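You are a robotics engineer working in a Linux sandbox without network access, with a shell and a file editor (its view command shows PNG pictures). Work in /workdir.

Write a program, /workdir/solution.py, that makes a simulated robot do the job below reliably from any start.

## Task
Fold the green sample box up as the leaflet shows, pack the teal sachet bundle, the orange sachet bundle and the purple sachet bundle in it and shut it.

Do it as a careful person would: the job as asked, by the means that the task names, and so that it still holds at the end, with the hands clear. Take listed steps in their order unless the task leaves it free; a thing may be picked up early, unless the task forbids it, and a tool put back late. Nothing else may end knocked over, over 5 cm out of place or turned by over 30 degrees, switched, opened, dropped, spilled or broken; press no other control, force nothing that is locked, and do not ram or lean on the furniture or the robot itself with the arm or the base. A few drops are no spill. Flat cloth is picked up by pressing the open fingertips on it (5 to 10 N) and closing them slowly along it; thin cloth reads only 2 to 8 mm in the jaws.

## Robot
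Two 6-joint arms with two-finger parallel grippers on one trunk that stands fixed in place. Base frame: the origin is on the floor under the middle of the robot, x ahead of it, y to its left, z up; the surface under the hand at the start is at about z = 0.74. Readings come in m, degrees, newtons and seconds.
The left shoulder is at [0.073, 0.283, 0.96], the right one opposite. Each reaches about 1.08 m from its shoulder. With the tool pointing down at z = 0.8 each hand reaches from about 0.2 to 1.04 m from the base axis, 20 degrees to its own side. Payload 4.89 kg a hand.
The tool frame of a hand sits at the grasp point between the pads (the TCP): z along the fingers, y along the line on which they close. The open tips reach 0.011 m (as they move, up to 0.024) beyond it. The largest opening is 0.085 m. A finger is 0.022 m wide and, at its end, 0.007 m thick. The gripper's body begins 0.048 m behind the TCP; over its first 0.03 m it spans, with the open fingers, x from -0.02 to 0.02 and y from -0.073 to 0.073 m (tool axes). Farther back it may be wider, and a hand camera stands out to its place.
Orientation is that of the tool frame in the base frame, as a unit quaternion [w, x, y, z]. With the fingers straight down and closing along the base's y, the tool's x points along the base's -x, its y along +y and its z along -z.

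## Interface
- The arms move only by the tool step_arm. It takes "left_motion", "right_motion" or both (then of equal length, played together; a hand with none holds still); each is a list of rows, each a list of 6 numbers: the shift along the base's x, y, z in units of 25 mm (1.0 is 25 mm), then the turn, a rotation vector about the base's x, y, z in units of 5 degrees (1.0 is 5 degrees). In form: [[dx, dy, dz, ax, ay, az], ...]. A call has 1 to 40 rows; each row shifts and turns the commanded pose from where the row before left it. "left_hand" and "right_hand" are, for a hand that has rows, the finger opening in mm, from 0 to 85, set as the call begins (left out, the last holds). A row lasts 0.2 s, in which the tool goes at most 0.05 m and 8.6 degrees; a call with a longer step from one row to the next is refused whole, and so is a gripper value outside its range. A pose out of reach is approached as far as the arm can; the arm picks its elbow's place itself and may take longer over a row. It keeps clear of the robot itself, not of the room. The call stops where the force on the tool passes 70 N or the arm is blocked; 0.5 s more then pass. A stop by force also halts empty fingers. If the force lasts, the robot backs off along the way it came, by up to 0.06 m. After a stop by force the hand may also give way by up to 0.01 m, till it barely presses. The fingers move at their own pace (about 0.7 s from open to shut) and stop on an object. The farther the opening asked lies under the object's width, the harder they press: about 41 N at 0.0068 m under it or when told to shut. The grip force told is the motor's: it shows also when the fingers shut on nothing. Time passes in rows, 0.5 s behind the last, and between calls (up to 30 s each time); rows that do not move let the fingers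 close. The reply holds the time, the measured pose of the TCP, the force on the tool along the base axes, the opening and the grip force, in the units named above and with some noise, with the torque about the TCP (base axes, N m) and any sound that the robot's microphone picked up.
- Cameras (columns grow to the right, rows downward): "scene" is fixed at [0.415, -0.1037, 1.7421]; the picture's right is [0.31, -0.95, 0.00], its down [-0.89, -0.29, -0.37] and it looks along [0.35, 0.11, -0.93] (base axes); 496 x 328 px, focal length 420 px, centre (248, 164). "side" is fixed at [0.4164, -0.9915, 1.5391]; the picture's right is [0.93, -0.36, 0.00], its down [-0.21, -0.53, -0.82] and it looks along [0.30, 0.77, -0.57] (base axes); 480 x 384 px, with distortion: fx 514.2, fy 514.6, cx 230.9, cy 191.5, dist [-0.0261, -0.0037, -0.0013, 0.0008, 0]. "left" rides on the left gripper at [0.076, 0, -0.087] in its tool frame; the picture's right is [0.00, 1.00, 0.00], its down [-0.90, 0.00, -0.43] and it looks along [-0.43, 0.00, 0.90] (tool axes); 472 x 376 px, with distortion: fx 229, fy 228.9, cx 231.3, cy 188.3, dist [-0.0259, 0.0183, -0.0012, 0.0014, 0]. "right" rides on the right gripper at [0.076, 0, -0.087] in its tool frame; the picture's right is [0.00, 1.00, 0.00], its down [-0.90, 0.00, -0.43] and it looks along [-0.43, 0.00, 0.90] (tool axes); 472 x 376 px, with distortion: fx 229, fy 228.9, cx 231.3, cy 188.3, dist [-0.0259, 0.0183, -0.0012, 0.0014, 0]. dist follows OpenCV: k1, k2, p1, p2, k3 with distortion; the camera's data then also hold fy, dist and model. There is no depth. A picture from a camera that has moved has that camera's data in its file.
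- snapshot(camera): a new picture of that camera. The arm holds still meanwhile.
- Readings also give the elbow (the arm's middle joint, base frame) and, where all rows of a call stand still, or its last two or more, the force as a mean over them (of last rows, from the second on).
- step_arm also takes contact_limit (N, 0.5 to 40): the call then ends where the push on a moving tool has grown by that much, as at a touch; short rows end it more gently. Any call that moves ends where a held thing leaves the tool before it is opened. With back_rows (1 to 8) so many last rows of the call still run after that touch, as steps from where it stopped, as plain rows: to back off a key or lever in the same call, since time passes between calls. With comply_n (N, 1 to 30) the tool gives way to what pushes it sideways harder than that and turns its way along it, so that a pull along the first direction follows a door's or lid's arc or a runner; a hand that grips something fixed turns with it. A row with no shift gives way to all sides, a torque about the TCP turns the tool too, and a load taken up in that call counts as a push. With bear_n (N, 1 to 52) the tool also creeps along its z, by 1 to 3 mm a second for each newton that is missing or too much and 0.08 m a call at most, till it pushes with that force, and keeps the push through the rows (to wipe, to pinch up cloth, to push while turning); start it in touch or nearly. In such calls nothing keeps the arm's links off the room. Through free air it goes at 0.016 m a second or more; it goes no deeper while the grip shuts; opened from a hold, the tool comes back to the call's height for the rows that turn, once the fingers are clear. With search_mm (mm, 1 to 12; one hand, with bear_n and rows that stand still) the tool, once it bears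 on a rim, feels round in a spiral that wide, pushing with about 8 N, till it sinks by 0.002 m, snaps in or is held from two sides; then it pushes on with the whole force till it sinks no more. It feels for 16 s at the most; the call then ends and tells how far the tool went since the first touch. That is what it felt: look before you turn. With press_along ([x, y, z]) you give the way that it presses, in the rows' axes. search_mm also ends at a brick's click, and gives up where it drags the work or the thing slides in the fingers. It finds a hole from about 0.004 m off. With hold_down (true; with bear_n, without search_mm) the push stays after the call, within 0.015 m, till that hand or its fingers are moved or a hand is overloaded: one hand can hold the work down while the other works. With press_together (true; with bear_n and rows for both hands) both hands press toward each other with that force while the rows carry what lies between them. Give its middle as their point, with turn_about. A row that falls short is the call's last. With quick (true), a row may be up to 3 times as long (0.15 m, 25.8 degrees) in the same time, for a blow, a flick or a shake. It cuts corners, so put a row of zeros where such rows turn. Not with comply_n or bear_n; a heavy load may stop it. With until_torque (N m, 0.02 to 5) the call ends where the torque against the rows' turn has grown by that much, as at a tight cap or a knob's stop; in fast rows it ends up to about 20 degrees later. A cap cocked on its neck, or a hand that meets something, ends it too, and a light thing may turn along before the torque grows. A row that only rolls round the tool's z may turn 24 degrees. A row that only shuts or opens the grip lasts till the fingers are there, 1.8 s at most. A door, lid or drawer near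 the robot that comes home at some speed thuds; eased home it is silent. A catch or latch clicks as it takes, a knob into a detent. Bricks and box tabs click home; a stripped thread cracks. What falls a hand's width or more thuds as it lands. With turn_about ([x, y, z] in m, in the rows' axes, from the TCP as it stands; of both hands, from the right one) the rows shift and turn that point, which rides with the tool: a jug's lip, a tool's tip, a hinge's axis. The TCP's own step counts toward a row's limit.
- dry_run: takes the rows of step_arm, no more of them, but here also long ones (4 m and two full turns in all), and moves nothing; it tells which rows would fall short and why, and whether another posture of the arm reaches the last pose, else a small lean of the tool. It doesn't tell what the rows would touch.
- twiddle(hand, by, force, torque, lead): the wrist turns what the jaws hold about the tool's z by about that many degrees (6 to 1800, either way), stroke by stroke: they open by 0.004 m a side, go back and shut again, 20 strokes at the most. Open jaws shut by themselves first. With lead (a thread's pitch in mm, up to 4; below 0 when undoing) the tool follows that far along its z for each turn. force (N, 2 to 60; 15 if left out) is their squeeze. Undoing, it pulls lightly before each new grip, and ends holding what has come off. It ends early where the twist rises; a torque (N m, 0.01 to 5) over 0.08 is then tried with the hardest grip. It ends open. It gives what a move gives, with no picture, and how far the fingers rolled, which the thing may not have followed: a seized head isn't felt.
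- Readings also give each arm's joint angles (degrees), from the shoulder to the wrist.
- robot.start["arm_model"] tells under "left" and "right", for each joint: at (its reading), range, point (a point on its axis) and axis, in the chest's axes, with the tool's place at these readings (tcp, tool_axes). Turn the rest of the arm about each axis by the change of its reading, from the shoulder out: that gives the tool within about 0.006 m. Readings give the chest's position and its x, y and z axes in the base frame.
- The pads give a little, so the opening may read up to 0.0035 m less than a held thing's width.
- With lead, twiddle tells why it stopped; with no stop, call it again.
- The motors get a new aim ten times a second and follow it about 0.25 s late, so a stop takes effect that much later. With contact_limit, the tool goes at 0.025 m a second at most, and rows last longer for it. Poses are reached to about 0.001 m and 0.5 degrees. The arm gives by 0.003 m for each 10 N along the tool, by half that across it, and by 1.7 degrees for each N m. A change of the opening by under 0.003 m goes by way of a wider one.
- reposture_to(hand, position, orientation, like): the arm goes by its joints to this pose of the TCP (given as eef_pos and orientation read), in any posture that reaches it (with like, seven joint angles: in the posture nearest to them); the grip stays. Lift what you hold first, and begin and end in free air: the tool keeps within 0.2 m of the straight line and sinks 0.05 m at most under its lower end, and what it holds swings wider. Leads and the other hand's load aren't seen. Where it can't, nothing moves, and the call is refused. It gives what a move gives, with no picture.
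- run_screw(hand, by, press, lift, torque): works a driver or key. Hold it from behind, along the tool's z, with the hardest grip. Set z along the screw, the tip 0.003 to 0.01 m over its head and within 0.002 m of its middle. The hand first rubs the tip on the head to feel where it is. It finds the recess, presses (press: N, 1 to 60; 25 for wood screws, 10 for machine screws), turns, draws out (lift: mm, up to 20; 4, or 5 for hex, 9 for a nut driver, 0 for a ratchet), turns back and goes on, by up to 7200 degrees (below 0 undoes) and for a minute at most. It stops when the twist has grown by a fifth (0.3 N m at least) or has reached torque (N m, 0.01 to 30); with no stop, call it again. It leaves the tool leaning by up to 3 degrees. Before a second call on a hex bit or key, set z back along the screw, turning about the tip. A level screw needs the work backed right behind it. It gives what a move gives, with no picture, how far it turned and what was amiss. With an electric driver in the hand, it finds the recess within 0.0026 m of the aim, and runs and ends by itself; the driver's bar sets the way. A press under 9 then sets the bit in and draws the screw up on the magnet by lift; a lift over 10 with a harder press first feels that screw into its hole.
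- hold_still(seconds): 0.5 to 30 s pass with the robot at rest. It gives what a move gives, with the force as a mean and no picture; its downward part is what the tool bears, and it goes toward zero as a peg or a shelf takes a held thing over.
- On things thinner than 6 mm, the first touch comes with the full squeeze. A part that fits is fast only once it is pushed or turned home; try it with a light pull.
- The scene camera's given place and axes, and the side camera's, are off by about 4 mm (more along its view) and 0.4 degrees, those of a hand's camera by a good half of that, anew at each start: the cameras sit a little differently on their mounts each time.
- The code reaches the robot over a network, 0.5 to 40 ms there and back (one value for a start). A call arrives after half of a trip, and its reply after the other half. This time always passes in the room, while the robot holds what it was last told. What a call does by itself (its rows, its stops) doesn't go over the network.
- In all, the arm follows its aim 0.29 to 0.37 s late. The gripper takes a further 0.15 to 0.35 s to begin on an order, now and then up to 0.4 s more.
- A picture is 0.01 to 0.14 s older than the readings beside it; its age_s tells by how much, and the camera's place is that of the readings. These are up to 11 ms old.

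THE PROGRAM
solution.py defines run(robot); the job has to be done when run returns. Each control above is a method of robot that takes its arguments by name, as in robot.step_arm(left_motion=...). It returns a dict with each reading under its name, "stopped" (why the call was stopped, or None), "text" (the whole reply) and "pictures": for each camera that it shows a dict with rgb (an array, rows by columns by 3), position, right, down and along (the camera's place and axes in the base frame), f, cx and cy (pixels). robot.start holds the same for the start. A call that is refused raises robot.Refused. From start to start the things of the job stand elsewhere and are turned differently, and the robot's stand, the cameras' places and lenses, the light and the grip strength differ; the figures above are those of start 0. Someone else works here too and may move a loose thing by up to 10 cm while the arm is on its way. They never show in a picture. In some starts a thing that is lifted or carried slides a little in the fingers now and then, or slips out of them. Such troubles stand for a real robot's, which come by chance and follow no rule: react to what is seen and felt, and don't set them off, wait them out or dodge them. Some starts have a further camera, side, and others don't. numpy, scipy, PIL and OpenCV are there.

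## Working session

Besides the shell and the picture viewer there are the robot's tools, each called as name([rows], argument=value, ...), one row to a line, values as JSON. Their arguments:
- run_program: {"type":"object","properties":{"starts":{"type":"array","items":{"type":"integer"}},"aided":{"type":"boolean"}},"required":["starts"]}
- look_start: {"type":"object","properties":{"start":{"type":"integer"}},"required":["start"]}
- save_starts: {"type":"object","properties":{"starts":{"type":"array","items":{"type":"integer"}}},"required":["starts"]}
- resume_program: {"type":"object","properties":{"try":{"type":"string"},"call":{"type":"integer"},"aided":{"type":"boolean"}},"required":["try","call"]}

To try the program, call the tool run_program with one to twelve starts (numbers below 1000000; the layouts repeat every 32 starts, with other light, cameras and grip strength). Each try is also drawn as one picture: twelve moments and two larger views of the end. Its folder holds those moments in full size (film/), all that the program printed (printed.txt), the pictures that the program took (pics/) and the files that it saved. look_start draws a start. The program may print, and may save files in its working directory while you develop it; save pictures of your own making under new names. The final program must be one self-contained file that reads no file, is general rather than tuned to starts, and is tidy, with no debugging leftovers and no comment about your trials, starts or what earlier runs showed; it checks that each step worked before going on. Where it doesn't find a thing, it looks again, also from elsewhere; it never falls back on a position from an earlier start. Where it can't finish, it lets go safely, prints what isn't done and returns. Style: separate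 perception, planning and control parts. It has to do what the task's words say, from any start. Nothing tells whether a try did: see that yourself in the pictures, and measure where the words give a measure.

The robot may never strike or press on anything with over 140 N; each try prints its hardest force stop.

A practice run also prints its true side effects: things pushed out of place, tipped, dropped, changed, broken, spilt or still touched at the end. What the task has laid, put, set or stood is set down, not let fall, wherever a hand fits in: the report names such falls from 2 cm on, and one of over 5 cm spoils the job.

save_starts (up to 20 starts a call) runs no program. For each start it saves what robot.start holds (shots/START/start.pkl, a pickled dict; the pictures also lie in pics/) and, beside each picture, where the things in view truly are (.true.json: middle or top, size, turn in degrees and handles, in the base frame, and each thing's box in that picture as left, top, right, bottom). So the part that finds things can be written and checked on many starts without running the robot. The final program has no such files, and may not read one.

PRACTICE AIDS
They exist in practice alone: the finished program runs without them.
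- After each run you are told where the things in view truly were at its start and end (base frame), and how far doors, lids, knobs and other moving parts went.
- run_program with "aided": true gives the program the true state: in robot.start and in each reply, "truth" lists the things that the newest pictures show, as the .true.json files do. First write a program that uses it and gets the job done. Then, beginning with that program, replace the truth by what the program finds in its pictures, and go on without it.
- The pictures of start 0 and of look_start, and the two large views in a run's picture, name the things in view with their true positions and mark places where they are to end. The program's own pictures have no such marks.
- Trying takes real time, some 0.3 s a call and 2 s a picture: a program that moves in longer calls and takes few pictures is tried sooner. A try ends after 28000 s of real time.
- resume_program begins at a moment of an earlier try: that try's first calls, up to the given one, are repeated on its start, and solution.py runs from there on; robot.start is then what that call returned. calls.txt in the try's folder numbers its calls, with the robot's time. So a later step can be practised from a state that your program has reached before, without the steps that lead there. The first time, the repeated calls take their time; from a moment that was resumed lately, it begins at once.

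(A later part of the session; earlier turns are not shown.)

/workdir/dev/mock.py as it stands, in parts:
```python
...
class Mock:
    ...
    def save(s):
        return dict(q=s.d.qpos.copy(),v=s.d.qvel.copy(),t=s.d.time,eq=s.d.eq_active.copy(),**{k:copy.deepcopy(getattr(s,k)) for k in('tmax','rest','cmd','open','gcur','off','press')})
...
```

View /workdir/runs/067_start1007/film.png

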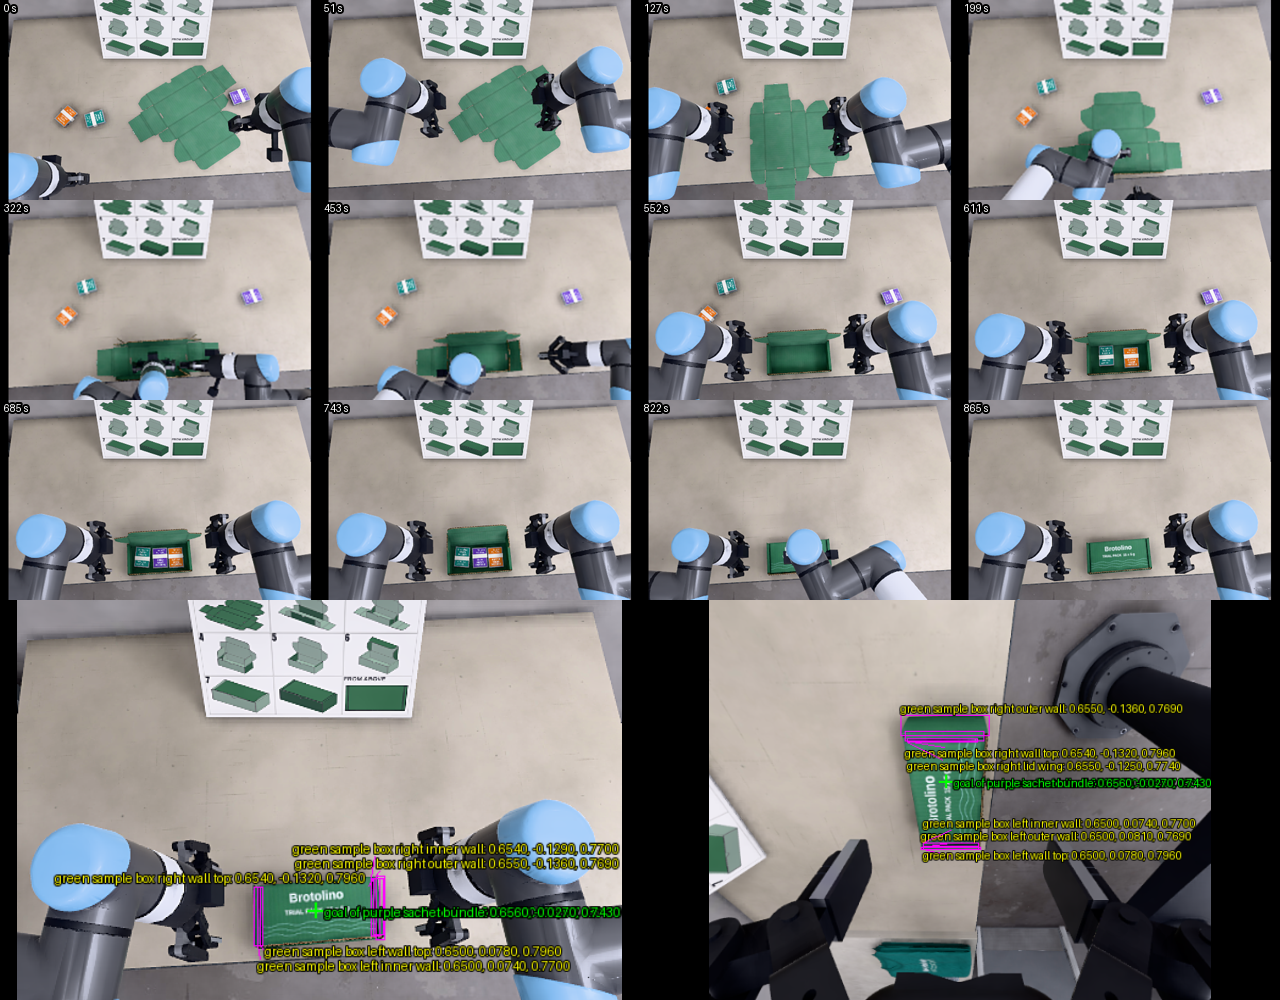

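```bash
cd /workdir && for s in 1002 1003 1009; do echo == $s; cat runs/067_start$s/printed.txt; ls runs/067_start$s/pics | grep png | tr '\n' ' '; echo; done; sed -n 1,70p runs/067_start1003/calls.txt
```

```text
== 1002
pack: the teal bundle is not in the fingers
The box is folded, packed and shut.
000_left.png 000_right.png 000_scene.png 000_side.png 002_scene.png 003_left.png 004_right.png 007_scene.png 008_left.png 009_right.png 011_scene.png 012_left.png 013_right.png 015_scene.png 016_left.png 017_right.png 021_scene.png 031_scene.png 032_left.png 033_right.png 037_scene.png 050_scene.png 051_left.png 052_right.png 056_scene.png 079_scene.png 080_left.png 081_right.png 084_scene.png 101_scene.png 102_left.png 103_right.png 106_scene.png 126_scene.png 127_left.png 128_right.png 131_scene.png 150_scene.png 151_left.png 152_right.png 156_scene.png 186_scene.png 187_left.png 188_right.png 192_scene.png 222_scene.png 223_left.png 224_right.png 226_left.png 233_scene.png 234_left.png 235_right.png 237_scene.png 238_left.png 239_right.png 241_left.png 246_left.png 247_scene.png 253_left.png 255_scene.png 256_left.png 257_right.png 259_left.png 264_left.png 265_scene.png 271_left.png 273_scene.png 274_left.png 275_right.png 277_scene.png 283_right.png 285_scene.png 286_left.png 287_right.png 290_right.png 295_right.png 296_scene.png 302_right.png 304_scene.png 305_left.png 306_right.png 308_scene.png 314_right.png 321_right.png 323_scene.png 324_left.png 325_right.png 328_scene.png 338_scene.png 339_left.png 340_right.png 343_scene.png 353_scene.png 354_left.png 355_right.png 358_scene.png 371_scene.png 372_left.png 373_right.png 375_scene.png 392_scene.png 393_left.png 394_right.png 396_scene.png 416_scene.png 417_left.png 418_right.png 
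== 1003
park: the orange bundle is not in the fingers
The box is folded, packed and shut.
000_left.png 000_right.png 000_scene.png 000_side.png 002_scene.png 003_left.png 004_right.png 006_scene.png 007_left.png 008_right.png 010_scene.png 011_left.png 012_right.png 014_scene.png 015_left.png 016_right.png 019_left.png 027_scene.png 028_left.png 029_right.png 031_scene.png 032_left.png 033_right.png 036_right.png 047_right.png 050_scene.png 051_left.png 052_right.png 056_scene.png 071_scene.png 072_left.png 073_right.png 078_scene.png 090_scene.png 091_left.png 092_right.png 095_scene.png 107_scene.png 108_left.png 109_right.png 112_scene.png 133_scene.png 134_left.png 135_right.png 138_scene.png 154_scene.png 155_left.png 156_right.png 159_scene.png 178_scene.png 179_left.png 180_right.png 183_scene.png 201_scene.png 202_left.png 203_right.png 207_scene.png 238_scene.png 239_left.png 240_right.png 244_scene.png 272_scene.png 273_left.png 274_right.png 277_left.png 282_left.png 283_scene.png 289_left.png 291_scene.png 292_left.png 293_right.png 295_left.png 300_left.png 301_scene.png 307_left.png 309_scene.png 310_left.png 311_right.png 313_scene.png 319_right.png 321_scene.png 322_left.png 323_right.png 325_right.png 330_right.png 331_scene.png 337_right.png 339_scene.png 340_left.png 341_right.png 343_scene.png 349_right.png 356_right.png 358_scene.png 359_left.png 360_right.png 363_scene.png 373_scene.png 374_left.png 375_right.png 378_scene.png 388_scene.png 389_left.png 390_right.png 393_scene.png 406_scene.png 407_left.png 408_right.png 410_scene.png 425_scene.png 426_left.png 427_right.png 429_scene.png 449_scene.png 450_left.png 451_right.png 
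== 1009
park: the fingers did not get down beside the orange bundle
The box is folded, packed and shut.
000_left.png 000_right.png 000_scene.png 000_side.png 002_scene.png 003_left.png 004_right.png 007_scene.png 008_left.png 009_right.png 011_scene.png 012_left.png 013_right.png 015_scene.png 016_left.png 017_right.png 020_left.png 026_scene.png 027_left.png 028_right.png 030_scene.png 031_left.png 032_right.png 035_left.png 046_left.png 049_scene.png 050_left.png 051_right.png 055_scene.png 069_scene.png 070_left.png 071_right.png 076_scene.png 089_scene.png 090_left.png 091_right.png 094_scene.png 106_scene.png 107_left.png 108_right.png 111_scene.png 132_scene.png 133_left.png 134_right.png 137_scene.png 153_scene.png 154_left.png 155_right.png 158_scene.png 177_scene.png 178_left.png 179_right.png 182_scene.png 200_scene.png 201_left.png 202_right.png 206_scene.png 235_scene.png 236_left.png 237_right.png 241_scene.png 271_scene.png 272_left.png 273_right.png 275_left.png 280_left.png 281_scene.png 287_left.png 289_scene.png 290_left.png 291_right.png 293_left.png 298_left.png 299_scene.png 305_left.png 307_scene.png 308_left.png 309_right.png 311_scene.png 317_right.png 319_scene.png 320_left.png 321_right.png 323_right.png 328_right.png 329_scene.png 335_right.png 337_scene.png 338_left.png 339_right.png 341_scene.png 347_right.png 354_right.png 356_scene.png 357_left.png 358_right.png 361_scene.png 371_scene.png 372_left.png 373_right.png 376_scene.png 386_scene.png 387_left.png 388_right.png 391_scene.png 404_scene.png 405_left.png 406_right.png 408_scene.png 423_scene.png 424_left.png 425_right.png 427_scene.png 447_scene.png 448_left.png 449_right.png 
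1 1.8 s step_arm
2 1.8 s snapshot
3 1.8 s snapshot
4 1.9 s snapshot
5 6.6 s step_arm
6 6.6 s snapshot
7 6.7 s snapshot
8 6.7 s snapshot
9 8.6 s step_arm
10 8.6 s snapshot
11 8.6 s snapshot
12 8.7 s snapshot
13 10.3 s step_arm
14 10.3 s snapshot
15 10.4 s snapshot
16 10.4 s snapshot
17 33.6 s step_arm
18 33.6 s snapshot
19 35.0 s step_arm
20 36.8 s step_arm
21 39.0 s step_arm
22 41.2 s step_arm
23 44.0 s step_arm
24 44.0 s snapshot
25 44.1 s snapshot
26 44.1 s snapshot
27 47.5 s step_arm
28 47.5 s snapshot
29 47.5 s snapshot
30 47.6 s snapshot
31 57.5 s step_arm
32 57.5 s snapshot
33 58.6 s step_arm
34 60.6 s step_arm
35 62.6 s step_arm
36 64.5 s step_arm
37 66.8 s step_arm
38 68.4 s step_arm
39 69.6 s step_arm
40 70.6 s step_arm
41 70.6 s snapshot
42 73.7 s step_arm
43 73.7 s snapshot
44 73.7 s snapshot
45 73.7 s snapshot
46 81.8 s step_arm
47 83.0 s step_arm
48 83.0 s snapshot
49 84.6 s step_arm
50 86.1 s step_arm
51 87.3 s step_arm
52 96.0 s step_arm
53 104.7 s step_arm
54 112.9 s step_arm
55 113.9 s step_arm
56 114.9 s step_arm
57 117.7 s step_arm
58 120.5 s step_arm
59 120.5 s snapshot
60 120.6 s snapshot
61 120.6 s snapshot
62 124.7 s step_arm
63 127.8 s step_arm
64 128.9 s step_arm
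65 128.9 s snapshot
66 130.4 s step_arm
67 131.8 s step_arm
68 133.0 s step_arm
69 141.7 s step_arm
70 150.3 s step_arm
```

```bash
cd /workdir && grep -n "not in the fingers\|did not get down" solution.py; grep -n "^def \|^class " solution.py
```

```text
1111:        raise Mishap("the fingers did not get down on the card")
1309:        raise Mishap("the fingers did not get down on the side wall")
1398:        raise Mishap(f"the fingers did not get down beside the {colour} bundle")
1406:        raise Mishap(f"the {colour} bundle is not in the fingers")
27:def turn(axis, degrees):
31:def sin(degrees):
35:def cos(degrees):
39:def wrap(degrees, period=360.0):
43:def steps(first, last, size):
48:class Pose:
75:def lying(x, y, z, yaw):
79:def raised(points, z):
83:def about(point, axis, degrees):
103:class Panel:
121:def rectangle(x0, x1, y0, y1):
125:def blank_panels():
153:def side_creases(side):
158:class Box:
175:class Unfinished(Exception):
179:class Mishap(Exception):
195:def cell_of(points):
200:def sample(image, pixels):
205:def disc(radius):
209:def grown(mask, radius):
213:def shrunk(mask, radius):
217:def filled(polygons, shape):
224:def faces(box, eye):
229:def face_corners(box, eye):
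233:class Picture:
308:def search_box(pictures, box, yaws):
325:def fit_box(pictures, box, creases=(), cameras=(), reaches=(12, 7, 4, 3)):
357:def agreement(pictures, box):
362:class Table:
387:def spot_bundle(pictures, colour):
402:def fit_bundle(picture, colour, near, floor=0.0):
426:def overlap(pictures, box):
436:def has_moved(picture, box, table):
442:class Eyes:
461:def find_blank(pictures):
467:def likely_angles(name):
471:def find_box(pictures, expected, bent, doubtful):
495:def leg(first, last):
500:def pairwise(items):
504:class Hands:
622:def arm_plane(hand, pose):
629:def spare_reach(hand, pose):
637:def wrist_roll(hand, pose):
642:def tip_length(opening):
647:def facing(spin=0.0, lean_x=0.0, lean_y=0.0):
654:def tips(x, y, z, R, opening=0.0):
659:def pushing(point, normal, R, opening=0.0):
666:def panel_push(name, point, angles, R, opening=0.0):
674:def behind_lid(hand, first, last):
680:def on_back(angle, reach):
685:def flap_pinch(hand, back, lid, flap):
697:def lid_frame(tilt):
702:def over_ridge(tilt, depth):
708:def astride_ridge(tilt, lean, behind):
717:def front_pinch(hand, angle, x, height=24.0, lean=0.0):
723:def side_push(hand, reach, outer, top=0.0):
730:def straddle(s, x, z, lean, opening):
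743:def viewpoint(hand, view):
759:def folding_edge(table):
764:def work_place(table):
769:def is_near(pose, goal, x, y, yaw):
774:class Pocket:
784:def cages(sense):
803:def blank_route(start, goal, turning_point, swing):
816:class Stroke:
823:def longest_stroke(route, table, margin):
846:def swept(route):
851:def in_the_way(bundles, points):
855:def plan_slide(start, table, bundles):
883:class Grasp:
891:def hand_balls(opening):
898:def standing_card(box):
908:def plan_grasp(bundle, others, box, for_packing):
927:def plan_parking(grasp, others, box, table, keep_off):
943:def way_round(stand, point, z):
957:class Bench:
1080:def slide(bench, stroke):
1104:def hold(bench, hand, point, R, opening=85, over=100, force=35):
1115:def lift_off(bench, hand):
1119:def pinch_front(bench, hand, x, **how):
1129:def let_go(bench, hand):
1134:def shift_box(bench, goal):
1143:def fold_front(bench):
1156:def lift_back(bench):
1173:def fold_back(bench):
1189:def fold_ears(bench, hand):
1210:def raise_side(bench, hand):
1224:def roll_side(bench, hand):
1237:def lock_side(bench, hand):
1260:def fold_side(bench, hand):
1267:def fold_wing(bench, hand):
1282:def fold_flap(bench):
1301:def hold_side_wall(bench, waiting, opening):
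1313:def leave_side_wall(bench):
1317:def shut_lid(bench):
1335:def square_front(bench):
1344:def press_lid(bench):
1370:def reach_over(bench, hand, tool, opening):
1377:def fetch(bench, colour, for_packing):
1404:def check_grip(bench, colour, grasp):
1409:def carry(bench, colour, grasp, seats, **how):
1415:def set_down(bench, colour, grasp, seat, early=np.inf):
1431:def park(bench, colour, keep_off):
1439:def pack(bench, colour, x):
1459:def footprint(bench, colour):
1465:def gap_between(bench):
1471:def spread(bench):
1485:def draw_in(bench, colour):
1502:def tried(bench, skill, *arguments):
1513:def can_take(bench, colour, for_packing=True):
1517:def move_aside(bench, colours, keep_off):
1527:def bring_to_edge(bench):
1544:def bring_to_work_place(bench):
1559:def fold(bench, skill, arguments, expected, share=0.75, prepare=bring_to_work_place):
1570:def fold_tray(bench):
1583:def try_packing(bench, colour):
1592:def pack_bundles(bench):
1608:def clear_walls(bench):
1620:def shut_box(bench):
1637:def run(robot):
```

```bash
cd /workdir && python3 - <<'E'
from PIL import Image, ImageDraw
rows=[("1002",["222_scene","226_left","233_scene","241_left"]),
      ("1003",["014_scene","019_left","027_scene","036_right"]),
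      ("1009",["015_scene","020_left","026_scene","035_left"])]
W,H=400,300
im=Image.new("RGB",(W*4,H*3))
for r,(s,ns) in enumerate(rows):
    for c,n in enumerate(ns):
        p=Image.open(f"runs/067_start{s}/pics/{n}.png").convert("RGB"); p.thumbnail((W,H))
        ImageDraw.Draw(p).text((4,4),f"{s} {n}",fill=(255,0,0))
        im.paste(p,(c*W,r*H))
im.save("dev/regrasps_067.png")
E
sed -n 1366,1460p solution.py
```

```text
CARRY = 32.0                              # of a bundle over the table: just clear of the others
SLOTS = {"teal": -44.0, "orange": 44.0}   # X of the first two; nearer the side walls there is no room for the hand


def reach_over(bench, hand, tool, opening):
    """Brings an empty hand over a pose, round the lid if that stands up."""
    hover = tool.shifted(z=HOVER)
    ways = way_round(bench.stand(), tool.p, 170) if bench.box.angles["back"] > 10 and not bench.floor_under(tool.p) else []
    bench.hands.travel({hand: [Pose(way, hover.R) for way in ways] + [hover]}, grips={hand: opening})


def fetch(bench, colour, for_packing):
    """Takes a bundle, after a close look at it, and lifts it a little. Returns the grasp."""
    hands, grasp = bench.hands, None
    for _ in range(4):
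        known, before = bench.bundles[colour], grasp
        grasp = plan_grasp(known, bench.others(colour), bench.box, for_packing)
        if not grasp:
            raise Mishap(f"the {colour} bundle cannot be taken where it lies")
        if before and before.hand != grasp.hand:
            bench.withdraw()
        reach_over(bench, grasp.hand, grasp.seat @ grasp.tool, grasp.opening)
        if colour not in bench.inspect_bundles(grasp.hand, known.p):
            raise Mishap(f"the {colour} bundle is no longer where it was")
        seen = bench.bundles[colour]
        swing = wrap(seen.yaw - known.yaw, 180)
        if np.linalg.norm(seen.p - known.p) < 12 and abs(swing) < 10:
            break
    grasp.seat = lying(*seen.p, grasp.seat.yaw + swing)
    tool = grasp.seat @ grasp.tool
    hands.move(grasp.hand, tool.shifted(z=30), speed=20)
    if hands.move(grasp.hand, tool, speed=5, contact_limit=6):
        raise Mishap(f"the fingers did not get down beside the {colour} bundle")
    hands.grip(grasp.hand, 0)
    check_grip(bench, colour, grasp)
    return grasp


def check_grip(bench, colour, grasp):
    if abs(bench.hands.opening(grasp.hand) - grasp.width + 1.5) > 4:
        raise Mishap(f"the {colour} bundle is not in the fingers")


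def carry(bench, colour, grasp, seats, **how):
    if bench.hands.move(grasp.hand, *(seat @ grasp.tool for seat in seats), carrying=True, **how):
        raise Mishap(f"the {colour} bundle slipped out of the fingers")
    check_grip(bench, colour, grasp)


def set_down(bench, colour, grasp, seat, early=np.inf):
    """Lowers a bundle till it rests and lets it go; not, and returns False, if it rests earlier than allowed."""
    hands, tool = bench.hands, seat @ grasp.tool
    height = hands.touch_down(grasp.hand, tool, limit=4, carrying=True)
    check_grip(bench, colour, grasp)
    if height > early:
        return False
    hands.grip(grasp.hand, grasp.width + 5)
    hands.move(grasp.hand, tool.shifted(z=25), speed=10)
    hands.move(grasp.hand, tool.shifted(z=HOVER))
    bench.bundles[colour] = seat @ lying(0, 0, 0, 90 * (grasp.width == BUNDLE[1]))
    if colour not in bench.inspect_bundles(grasp.hand, seat.p):
        raise Mishap(f"the {colour} bundle does not lie where it was set down")
    return True


def park(bench, colour, keep_off):
    """Puts a bundle somewhere else on the table."""
    grasp = fetch(bench, colour, for_packing=False)
    seat = plan_parking(grasp, bench.others(colour), bench.box, bench.table, keep_off)
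    carry(bench, colour, grasp, [grasp.seat.shifted(z=CARRY), seat.shifted(z=CARRY), seat.shifted(z=20)], speed=25)
    set_down(bench, colour, grasp, seat)


def pack(bench, colour, x):
    """Sets a bundle down in the box, across it."""
    grasp = fetch(bench, colour, for_packing=True)
    hand, box = grasp.hand, bench.box.pose
    over_wall = WALL + 14
    ways = [Pose(way, box.R) for way in way_round(box, grasp.seat.p, CARRY)[::-1]]
    if bench.floor_under(grasp.seat.p):
        ways = [grasp.seat.shifted(z=over_wall)]
    carry(bench, colour, grasp, [grasp.seat.shifted(z=CARRY), *ways], speed=25)
    held, quality = fit_bundle(bench.eyes.shoot(hand)[0], colour, ways[-1].p, ways[-1].p[2] - TABLE_Z)
    slid = ways[-1].inverse()(held.p)[1] if quality > 0.68 else 0.0
    seat = box @ Pose((x, -slid, CARD))
    beside = Pose((*(ways[-1].p + 0.3 * (seat.p - ways[-1].p))[:2], TABLE_Z + over_wall), box.R)
    bench.confirm()
    carry(bench, colour, grasp, [beside, seat.shifted(z=over_wall - CARD), seat.shifted(z=32)], speed=22)
    if not set_down(bench, colour, grasp, seat, early=7):
        carry(bench, colour, grasp, [seat.shifted(z=over_wall - CARD), beside, ways[-1]], speed=22)
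        raise Mishap(f"the {colour} bundle does not go in")


def footprint(bench, colour):
    """The corners of a bundle in the box frame."""
```

View /workdir/dev/regrasps_067.png

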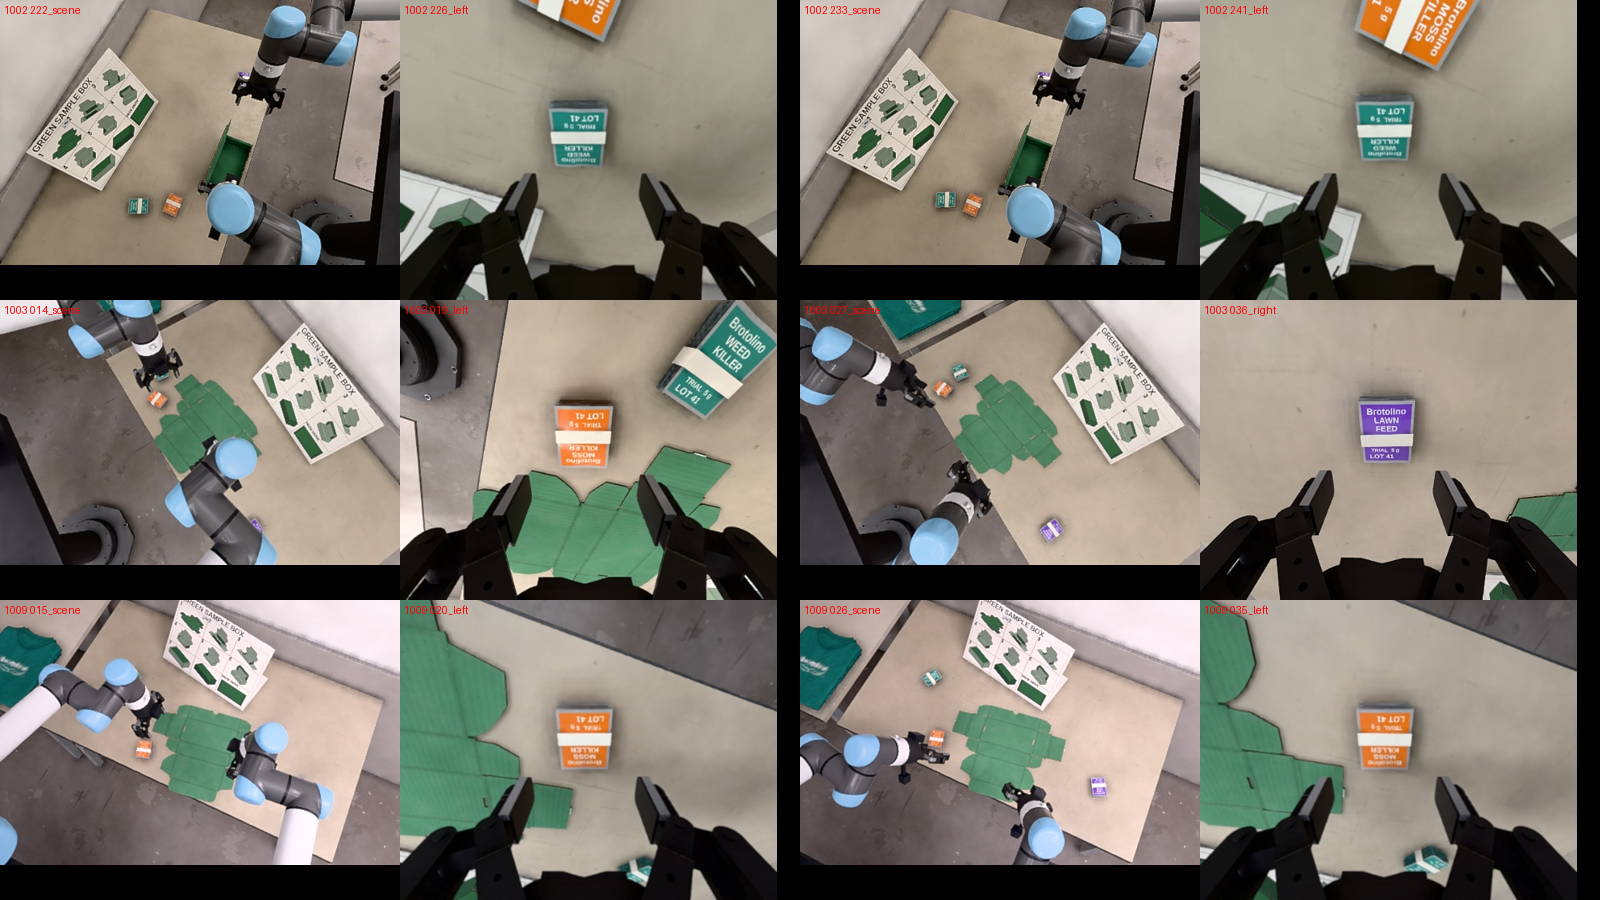

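run_program(starts=[2048,2049,2050,2051,2052,2053,2054,2055,2056,2060,2061,2073], aided=false)

```text
start 2048: the program ran to its end; ended at 785 s after 403 calls; force stops 0; side effects: none; picture: runs/068_start2048/film.png
truly, at the start (base frame, m): green sample box middle [0.701, -0.052, 0.741], turned -75.0 degrees; teal sachet bundle middle [0.761, 0.212, 0.751], turned -124.0 degrees; green sample box inside top [0.704, -0.051, 0.743], turned -75.0 degrees; orange sachet bundle middle [0.944, 0.346, 0.751], turned 16.0 degrees; purple sachet bundle middle [0.915, -0.265, 0.751], turned 174.0 degrees; green sample box left inner wall middle [0.649, 0.138, 0.741], turned to 0.0 degrees (shut 90.0, open 0.0); green sample box front wall middle [0.625, -0.072, 0.741], turned to 0.0 degrees (shut 90.0, open 0.0); green sample box right front ear middle [0.659, -0.195, 0.741], turned to -0.0 degrees (shut 90.0, open 0.0); green sample box left wall top middle [0.657, 0.11, 0.741], turned to -0.0 degrees (shut 90.0, open 0.0); green sample box left front ear middle [0.593, 0.051, 0.741], turned to -0.0 degrees (shut 90.0, open 0.0); green sample box left outer wall middle [0.665, 0.08, 0.741], turned to -0.0 degrees (shut 90.0, open 0.0); green sample box right outer wall middle [0.736, -0.183, 0.741], turned to -0.0 degrees (shut 90.0, open 0.0); green sample box left back ear middle [0.742, 0.092, 0.741], turned to 0.0 degrees (shut 90.0, open 0.0); green sample box right wall top middle [0.744, -0.213, 0.741], turned to 0.0 degrees (shut 90.0, open 0.0); green sample box right inner wall middle [0.752, -0.242, 0.741], turned to 0.0 degrees (shut 90.0, open 0.0); green sample box back wall middle [0.777, -0.031, 0.741], turned to -0.0 degrees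 (shut 90.0, open 0.0)
truly, at the end (base frame, m): green sample box middle [0.662, -0.034, 0.741], turned -90.0 degrees; teal sachet bundle middle [0.663, 0.024, 0.754], turned -180.0 degrees; green sample box inside top [0.666, -0.034, 0.743], turned -90.0 degrees; orange sachet bundle middle [0.67, -0.091, 0.754], turned 1.0 degrees; purple sachet bundle middle [0.667, -0.035, 0.754], turned -179.0 degrees; green sample box left wall top middle [0.662, 0.072, 0.797], turned to 90.5 degrees (shut 90.0, open 0.0); green sample box right wall top middle [0.663, -0.139, 0.797], turned to 89.8 degrees (shut 90.0, open 0.0); green sample box left lid wing middle [0.662, 0.064, 0.774], turned to 88.9 degrees (shut 90.0, open 0.0); green sample box right lid wing middle [0.664, -0.131, 0.774], turned to 88.9 degrees (shut 90.0, open 0.0); green sample box left outer wall middle [0.662, 0.075, 0.769], turned to 89.5 degrees (shut 90.0, open 0.0); green sample box left inner wall middle [0.662, 0.068, 0.77], turned to 88.8 degrees (shut 90.0, open 0.0); green sample box right outer wall middle [0.663, -0.142, 0.769], turned to 89.5 degrees (shut 90.0, open 0.0); green sample box right inner wall middle [0.663, -0.135, 0.77], turned to 89.4 degrees (shut 90.0, open 0.0); green sample box left front ear middle [0.632, 0.071, 0.768], turned to 89.4 degrees (shut 90.0, open 0.0); green sample box right front ear middle [0.633, -0.139, 0.768], turned to 89.4 degrees (shut 90.0, open 0.0); green sample box left back ear middle [0.69, 0.072, 0.767], turned to 89.4 degrees (shut 90.0, open 0.0)
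truly, parts that move: green sample box left inner wall turns from 90 (shut) to 0 (open) degrees: 0 at the start, 0 to 108.8 on the way, 88.8 at the end; green sample box front wall turns from 90 (shut) to 0 (open) degrees: 0 at the start, -0.4 to 137.1 on the way, 89 at the end; green sample box right front ear turns from 90 (shut) to 0 (open) degrees: -0 at the start, -4.9 to 148.5 on the way, 89.4 at the end; green sample box left wall top turns from 90 (shut) to 0 (open) degrees: -0 at the start, -1 to 99.1 on the way, 90.5 at the end; green sample box left front ear turns from 90 (shut) to 0 (open) degrees: -0 at the start, -4.9 to 147.1 on the way, 89.4 at the end; green sample box left outer wall turns from 90 (shut) to 0 (open) degrees: -0 at the start, -0.1 to 90.4 on the way, 89.5 at the end; green sample box right outer wall turns from 90 (shut) to 0 (open) degrees: -0 at the start, -0 to 90.4 on the way, 89.5 at the end; green sample box left back ear turns from 90 (shut) to 0 (open) degrees: 0 at the start, -74 to 147.5 on the way, 89.4 at the end
The box is folded, packed and shut.

start 2049: the program ran to its end; ended at 772 s after 401 calls; force stops 0; side effects: none; picture: runs/068_start2049/film.png
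truly, at the start (base frame, m): green sample box middle [0.722, -0.048, 0.741], turned -81.0 degrees; teal sachet bundle middle [0.781, 0.33, 0.751], turned -62.0 degrees; green sample box inside top [0.726, -0.048, 0.743], turned -81.0 degrees; orange sachet bundle middle [0.866, 0.218, 0.751], turned -179.0 degrees; purple sachet bundle middle [0.883, -0.323, 0.751], turned 21.0 degrees; green sample box left inner wall middle [0.692, 0.146, 0.741], turned to 0.0 degrees (shut 90.0, open 0.0); green sample box left front ear middle [0.626, 0.066, 0.741], turned to -0.0 degrees (shut 90.0, open 0.0); green sample box left wall top middle [0.696, 0.117, 0.741], turned to -0.0 degrees (shut 90.0, open 0.0); green sample box right front ear middle [0.665, -0.186, 0.741], turned to -0.0 degrees (shut 90.0, open 0.0); green sample box left outer wall middle [0.701, 0.086, 0.741], turned to -0.0 degrees (shut 90.0, open 0.0); green sample box front wall middle [0.644, -0.06, 0.741], turned to 0.0 degrees (shut 90.0, open 0.0); green sample box left back ear middle [0.779, 0.09, 0.741], turned to 0.0 degrees (shut 90.0, open 0.0); green sample box right outer wall middle [0.743, -0.183, 0.741], turned to -0.0 degrees (shut 90.0, open 0.0); green sample box right wall top middle [0.748, -0.213, 0.741], turned to -0.0 degrees (shut 90.0, open 0.0); green sample box right inner wall middle [0.752, -0.243, 0.741], turned to 0.0 degrees (shut 90.0, open 0.0); green sample box left lid wing middle [0.859, 0.091, 0.741], turned to 0.0 degrees (shut 90.0, open 0.0)
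truly, at the end (base frame, m): green sample box middle [0.714, -0.035, 0.741], turned -89.0 degrees; teal sachet bundle middle [0.72, 0.023, 0.754], turned 0.0 degrees; green sample box inside top [0.718, -0.035, 0.743], turned -89.0 degrees; orange sachet bundle middle [0.717, -0.095, 0.754], turned -178.0 degrees; purple sachet bundle middle [0.722, -0.036, 0.754], turned 0.0 degrees; green sample box left wall top middle [0.712, 0.07, 0.796], turned to 90.6 degrees (shut 90.0, open 0.0); green sample box right wall top middle [0.716, -0.14, 0.797], turned to 90.2 degrees (shut 90.0, open 0.0); green sample box left lid wing middle [0.713, 0.062, 0.774], turned to 88.9 degrees (shut 90.0, open 0.0); green sample box right lid wing middle [0.716, -0.132, 0.774], turned to 88.9 degrees (shut 90.0, open 0.0); green sample box left outer wall middle [0.712, 0.074, 0.769], turned to 89.5 degrees (shut 90.0, open 0.0); green sample box left inner wall middle [0.713, 0.066, 0.77], turned to 88.7 degrees (shut 90.0, open 0.0); green sample box right outer wall middle [0.716, -0.144, 0.769], turned to 89.5 degrees (shut 90.0, open 0.0); green sample box left front ear middle [0.683, 0.07, 0.768], turned to 89.4 degrees (shut 90.0, open 0.0); green sample box right inner wall middle [0.716, -0.136, 0.77], turned to 89.0 degrees (shut 90.0, open 0.0); green sample box right front ear middle [0.686, -0.141, 0.768], turned to 89.4 degrees (shut 90.0, open 0.0); green sample box left back ear middle [0.741, 0.071, 0.767], turned to 89.4 degrees (shut 90.0, open 0.0)
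truly, parts that move: green sample box left inner wall turns from 90 (shut) to 0 (open) degrees: 0 at the start, 0 to 109 on the way, 88.7 at the end; green sample box left front ear turns from 90 (shut) to 0 (open) degrees: -0 at the start, -5.2 to 146.9 on the way, 89.4 at the end; green sample box left wall top turns from 90 (shut) to 0 (open) degrees: -0 at the start, -1 to 98.6 on the way, 90.6 at the end; green sample box right front ear turns from 90 (shut) to 0 (open) degrees: -0 at the start, -5.2 to 148.8 on the way, 89.4 at the end; green sample box left outer wall turns from 90 (shut) to 0 (open) degrees: -0 at the start, -0.1 to 90.4 on the way, 89.5 at the end; green sample box front wall turns from 90 (shut) to 0 (open) degrees: 0 at the start, 0 to 137.2 on the way, 89 at the end; green sample box left back ear turns from 90 (shut) to 0 (open) degrees: 0 at the start, -72.5 to 146.6 on the way, 89.4 at the end; green sample box right outer wall turns from 90 (shut) to 0 (open) degrees: -0 at the start, -0.1 to 90.4 on the way, 89.5 at the end
pack: the teal bundle slipped out of the fingers
The box is folded, packed and shut.

start 2050: the program ran to its end; ended at 805 s after 400 calls; force stops 0; side effects: none; picture: runs/068_start2050/film.png
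truly, at the start (base frame, m): green sample box middle [0.808, -0.042, 0.741], turned 144.0 degrees; teal sachet bundle middle [0.778, 0.309, 0.751], turned -162.0 degrees; green sample box inside top [0.806, -0.045, 0.743], turned 144.0 degrees; orange sachet bundle middle [0.905, 0.241, 0.751], turned 114.0 degrees; purple sachet bundle middle [0.874, -0.304, 0.751], turned 73.0 degrees; green sample box tuck flap middle [0.672, -0.228, 0.741], turned to -0.0 degrees (shut 90.0, open 0.0); green sample box lid middle [0.715, -0.168, 0.741], turned to -0.0 degrees (shut 90.0, open 0.0); green sample box right lid wing middle [0.621, -0.099, 0.741], turned to 0.0 degrees (shut 90.0, open 0.0); green sample box left lid wing middle [0.809, -0.238, 0.741], turned to 0.0 degrees (shut 90.0, open 0.0); green sample box back wall middle [0.761, -0.106, 0.741], turned to -0.0 degrees (shut 90.0, open 0.0); green sample box right back ear middle [0.66, -0.029, 0.741], turned to 0.0 degrees (shut 90.0, open 0.0); green sample box left back ear middle [0.865, -0.18, 0.741], turned to 0.0 degrees (shut 90.0, open 0.0); green sample box right outer wall middle [0.699, 0.039, 0.741], turned to -0.0 degrees (shut 90.0, open 0.0); green sample box right front ear middle [0.752, 0.096, 0.741], turned to -0.0 degrees (shut 90.0, open 0.0); green sample box right wall top middle [0.674, 0.057, 0.741], turned to 0.0 degrees (shut 90.0, open 0.0); green sample box right inner wall middle [0.65, 0.075, 0.741], turned to 0.0 degrees (shut 90.0, open 0.0)
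truly, at the end (base frame, m): green sample box middle [0.711, -0.03, 0.741], turned -89.0 degrees; teal sachet bundle middle [0.712, 0.029, 0.754], turned 179.0 degrees; green sample box inside top [0.715, -0.03, 0.743], turned -89.0 degrees; orange sachet bundle middle [0.713, -0.089, 0.754], turned -175.0 degrees; purple sachet bundle middle [0.713, -0.03, 0.754], turned 1.0 degrees; green sample box right wall top middle [0.714, -0.135, 0.796], turned to 90.8 degrees (shut 90.0, open 0.0); green sample box left wall top middle [0.708, 0.075, 0.796], turned to 91.1 degrees (shut 90.0, open 0.0); green sample box right lid wing middle [0.714, -0.127, 0.774], turned to 88.9 degrees (shut 90.0, open 0.0); green sample box left lid wing middle [0.709, 0.068, 0.774], turned to 88.9 degrees (shut 90.0, open 0.0); green sample box right outer wall middle [0.714, -0.138, 0.769], turned to 89.5 degrees (shut 90.0, open 0.0); green sample box right inner wall middle [0.714, -0.131, 0.77], turned to 88.5 degrees (shut 90.0, open 0.0); green sample box right front ear middle [0.684, -0.136, 0.768], turned to 89.4 degrees (shut 90.0, open 0.0); green sample box left outer wall middle [0.708, 0.079, 0.769], turned to 89.5 degrees (shut 90.0, open 0.0); green sample box left inner wall middle [0.709, 0.072, 0.77], turned to 88.1 degrees (shut 90.0, open 0.0); green sample box left front ear middle [0.679, 0.075, 0.768], turned to 89.4 degrees (shut 90.0, open 0.0); green sample box right back ear middle [0.742, -0.134, 0.767], turned to 89.4 degrees (shut 90.0, open 0.0)
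truly, parts that move: green sample box tuck flap turns from 90 (shut) to 0 (open) degrees: -0 at the start, -0.7 to 119.4 on the way, 88.3 at the end; green sample box lid turns from 90 (shut) to 0 (open) degrees: -0 at the start, -20.4 to 91.3 on the way, 91.2 at the end; green sample box right lid wing turns from 90 (shut) to 0 (open) degrees: 0 at the start, 0 to 149.7 on the way, 88.9 at the end; green sample box left lid wing turns from 90 (shut) to 0 (open) degrees: 0 at the start, 0 to 148.9 on the way, 88.9 at the end; green sample box back wall turns from 90 (shut) to 0 (open) degrees: -0 at the start, -0 to 160.4 on the way, 91.4 at the end; green sample box right back ear turns from 90 (shut) to 0 (open) degrees: 0 at the start, -70.9 to 146.7 on the way, 89.4 at the end; green sample box left back ear turns from 90 (shut) to 0 (open) degrees: 0 at the start, -70.9 to 147.9 on the way, 89.4 at the end; green sample box right outer wall turns from 90 (shut) to 0 (open) degrees: -0 at the start, -1.4 to 90.4 on the way, 89.5 at the end
The box is folded, packed and shut.

start 2051: the program ran to its end; ended at 762 s after 383 calls; force stops 0; side effects: none; picture: runs/068_start2051/film.png
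truly, at the start (base frame, m): green sample box middle [0.754, -0.014, 0.741], turned -65.0 degrees; teal sachet bundle middle [0.778, 0.306, 0.751], turned -166.0 degrees; green sample box inside top [0.757, -0.012, 0.743], turned -65.0 degrees; orange sachet bundle middle [0.9, 0.257, 0.751], turned -47.0 degrees; purple sachet bundle middle [0.664, -0.253, 0.751], turned -149.0 degrees; green sample box left inner wall middle [0.669, 0.164, 0.741], turned to 0.0 degrees (shut 90.0, open 0.0); green sample box left wall top middle [0.682, 0.137, 0.741], turned to -0.0 degrees (shut 90.0, open 0.0); green sample box front wall middle [0.683, -0.048, 0.741], turned to 0.0 degrees (shut 90.0, open 0.0); green sample box left back ear middle [0.769, 0.135, 0.741], turned to 0.0 degrees (shut 90.0, open 0.0); green sample box right front ear middle [0.738, -0.162, 0.741], turned to -0.0 degrees (shut 90.0, open 0.0); green sample box left lid wing middle [0.845, 0.159, 0.741], turned to 0.0 degrees (shut 90.0, open 0.0); green sample box left outer wall middle [0.695, 0.109, 0.741], turned to -0.0 degrees (shut 90.0, open 0.0); green sample box left front ear middle [0.629, 0.068, 0.741], turned to -0.0 degrees (shut 90.0, open 0.0); green sample box right outer wall middle [0.812, -0.137, 0.741], turned to -0.0 degrees (shut 90.0, open 0.0); green sample box right wall top middle [0.825, -0.164, 0.741], turned to 0.0 degrees (shut 90.0, open 0.0); green sample box right inner wall middle [0.838, -0.192, 0.741], turned to 0.0 degrees (shut 90.0, open 0.0)
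truly, at the end (base frame, m): green sample box middle [0.659, -0.024, 0.741], turned -89.0 degrees; teal sachet bundle middle [0.656, 0.034, 0.754], turned -179.0 degrees; green sample box inside top [0.663, -0.024, 0.743], turned -89.0 degrees; orange sachet bundle middle [0.665, -0.081, 0.754], turned 6.0 degrees; purple sachet bundle middle [0.663, -0.023, 0.754], turned -180.0 degrees; green sample box right wall top middle [0.661, -0.129, 0.797], turned to 88.8 degrees (shut 90.0, open 0.0); green sample box left wall top middle [0.658, 0.081, 0.797], turned to 88.2 degrees (shut 90.0, open 0.0); green sample box right lid wing middle [0.661, -0.121, 0.774], turned to 88.9 degrees (shut 90.0, open 0.0); green sample box left lid wing middle [0.659, 0.074, 0.774], turned to 88.9 degrees (shut 90.0, open 0.0); green sample box right outer wall middle [0.661, -0.132, 0.769], turned to 89.5 degrees (shut 90.0, open 0.0); green sample box right inner wall middle [0.661, -0.125, 0.77], turned to 90.5 degrees (shut 90.0, open 0.0); green sample box right front ear middle [0.631, -0.129, 0.768], turned to 89.4 degrees (shut 90.0, open 0.0); green sample box left outer wall middle [0.658, 0.085, 0.769], turned to 89.5 degrees (shut 90.0, open 0.0); green sample box left inner wall middle [0.658, 0.078, 0.77], turned to 91.1 degrees (shut 90.0, open 0.0); green sample box left front ear middle [0.629, 0.081, 0.768], turned to 89.4 degrees (shut 90.0, open 0.0); green sample box right back ear middle [0.689, -0.129, 0.767], turned to 89.4 degrees (shut 90.0, open 0.0)
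truly, parts that move: green sample box left inner wall turns from 90 (shut) to 0 (open) degrees: 0 at the start, 0 to 111.2 on the way, 91.1 at the end; green sample box left wall top turns from 90 (shut) to 0 (open) degrees: -0 at the start, -0.9 to 99.4 on the way, 88.2 at the end; green sample box front wall turns from 90 (shut) to 0 (open) degrees: 0 at the start, -0.5 to 136.8 on the way, 89 at the end; green sample box left back ear turns from 90 (shut) to 0 (open) degrees: 0 at the start, -73.2 to 144 on the way, 89.4 at the end; green sample box right front ear turns from 90 (shut) to 0 (open) degrees: -0 at the start, -4.4 to 151.4 on the way, 89.4 at the end; green sample box left lid wing turns from 90 (shut) to 0 (open) degrees: 0 at the start, 0 to 148.7 on the way, 88.9 at the end; green sample box left outer wall turns from 90 (shut) to 0 (open) degrees: -0 at the start, -0.1 to 90.4 on the way, 89.5 at the end; green sample box left front ear turns from 90 (shut) to 0 (open) degrees: -0 at the start, -4.4 to 144.7 on the way, 89.4 at the end
The box is folded, packed and shut.

start 2052: the program ran to its end; ended at 851 s after 423 calls; force stops 0; side effects: none; picture: runs/068_start2052/film.png
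truly, at the start (base frame, m): green sample box middle [0.801, -0.095, 0.741], turned 150.0 degrees; teal sachet bundle middle [0.725, 0.149, 0.751], turned 66.0 degrees; green sample box inside top [0.799, -0.099, 0.743], turned 150.0 degrees; orange sachet bundle middle [0.845, 0.188, 0.751], turned 57.0 degrees; purple sachet bundle middle [0.799, -0.408, 0.751], turned 6.0 degrees; green sample box tuck flap middle [0.685, -0.294, 0.741], turned to -0.0 degrees (shut 90.0, open 0.0); green sample box right lid wing middle [0.621, -0.172, 0.741], turned to 0.0 degrees (shut 90.0, open 0.0); green sample box right inner wall middle [0.632, 0.004, 0.741], turned to 0.0 degrees (shut 90.0, open 0.0); green sample box lid middle [0.722, -0.23, 0.741], turned to -0.0 degrees (shut 90.0, open 0.0); green sample box right front ear middle [0.731, 0.036, 0.741], turned to -0.0 degrees (shut 90.0, open 0.0); green sample box right wall top middle [0.657, -0.011, 0.741], turned to 0.0 degrees (shut 90.0, open 0.0); green sample box right outer wall middle [0.684, -0.026, 0.741], turned to -0.0 degrees (shut 90.0, open 0.0); green sample box right back ear middle [0.652, -0.098, 0.741], turned to 0.0 degrees (shut 90.0, open 0.0); green sample box back wall middle [0.761, -0.163, 0.741], turned to -0.0 degrees (shut 90.0, open 0.0); green sample box left lid wing middle [0.823, -0.29, 0.741], turned to 0.0 degrees (shut 90.0, open 0.0); green sample box front wall middle [0.841, -0.027, 0.741], turned to 0.0 degrees (shut 90.0, open 0.0)
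truly, at the end (base frame, m): green sample box middle [0.65, -0.031, 0.741], turned -90.0 degrees; teal sachet bundle middle [0.655, 0.028, 0.754], turned -2.0 degrees; green sample box inside top [0.654, -0.031, 0.743], turned -90.0 degrees; orange sachet bundle middle [0.656, -0.088, 0.754], turned 3.0 degrees; purple sachet bundle middle [0.652, -0.03, 0.754], turned 0.0 degrees; green sample box left wall top middle [0.65, 0.075, 0.796], turned to 91.3 degrees (shut 90.0, open 0.0); green sample box right wall top middle [0.651, -0.136, 0.796], turned to 90.8 degrees (shut 90.0, open 0.0); green sample box left lid wing middle [0.651, 0.067, 0.774], turned to 88.9 degrees (shut 90.0, open 0.0); green sample box right lid wing middle [0.651, -0.128, 0.774], turned to 88.9 degrees (shut 90.0, open 0.0); green sample box left outer wall middle [0.65, 0.078, 0.769], turned to 89.5 degrees (shut 90.0, open 0.0); green sample box left inner wall middle [0.65, 0.071, 0.77], turned to 87.9 degrees (shut 90.0, open 0.0); green sample box right outer wall middle [0.651, -0.139, 0.769], turned to 89.5 degrees (shut 90.0, open 0.0); green sample box right inner wall middle [0.651, -0.132, 0.77], turned to 88.5 degrees (shut 90.0, open 0.0); green sample box left front ear middle [0.621, 0.074, 0.768], turned to 89.4 degrees (shut 90.0, open 0.0); green sample box right front ear middle [0.621, -0.136, 0.768], turned to 89.4 degrees (shut 90.0, open 0.0); green sample box left back ear middle [0.679, 0.074, 0.767], turned to 89.4 degrees (shut 90.0, open 0.0)
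truly, parts that move: green sample box tuck flap turns from 90 (shut) to 0 (open) degrees: -0 at the start, -1 to 121.9 on the way, 88.3 at the end; green sample box right lid wing turns from 90 (shut) to 0 (open) degrees: 0 at the start, 0 to 149.1 on the way, 88.9 at the end; green sample box right inner wall turns from 90 (shut) to 0 (open) degrees: 0 at the start, 0 to 109.7 on the way, 88.5 at the end; green sample box lid turns from 90 (shut) to 0 (open) degrees: -0 at the start, -19 to 91.3 on the way, 91.2 at the end; green sample box right front ear turns from 90 (shut) to 0 (open) degrees: -0 at the start, -4.3 to 150.8 on the way, 89.4 at the end; green sample box right wall top turns from 90 (shut) to 0 (open) degrees: 0 at the start, 0 to 99.3 on the way, 90.8 at the end; green sample box right outer wall turns from 90 (shut) to 0 (open) degrees: -0 at the start, -0.1 to 90.5 on the way, 89.5 at the end; green sample box right back ear turns from 90 (shut) to 0 (open) degrees: 0 at the start, -75.1 to 144.2 on the way, 89.4 at the end
The box is folded, packed and shut.

start 2053: the program ran to its end; ended at 810 s after 411 calls; force stops 0; side effects: none; picture: runs/068_start2053/film.png
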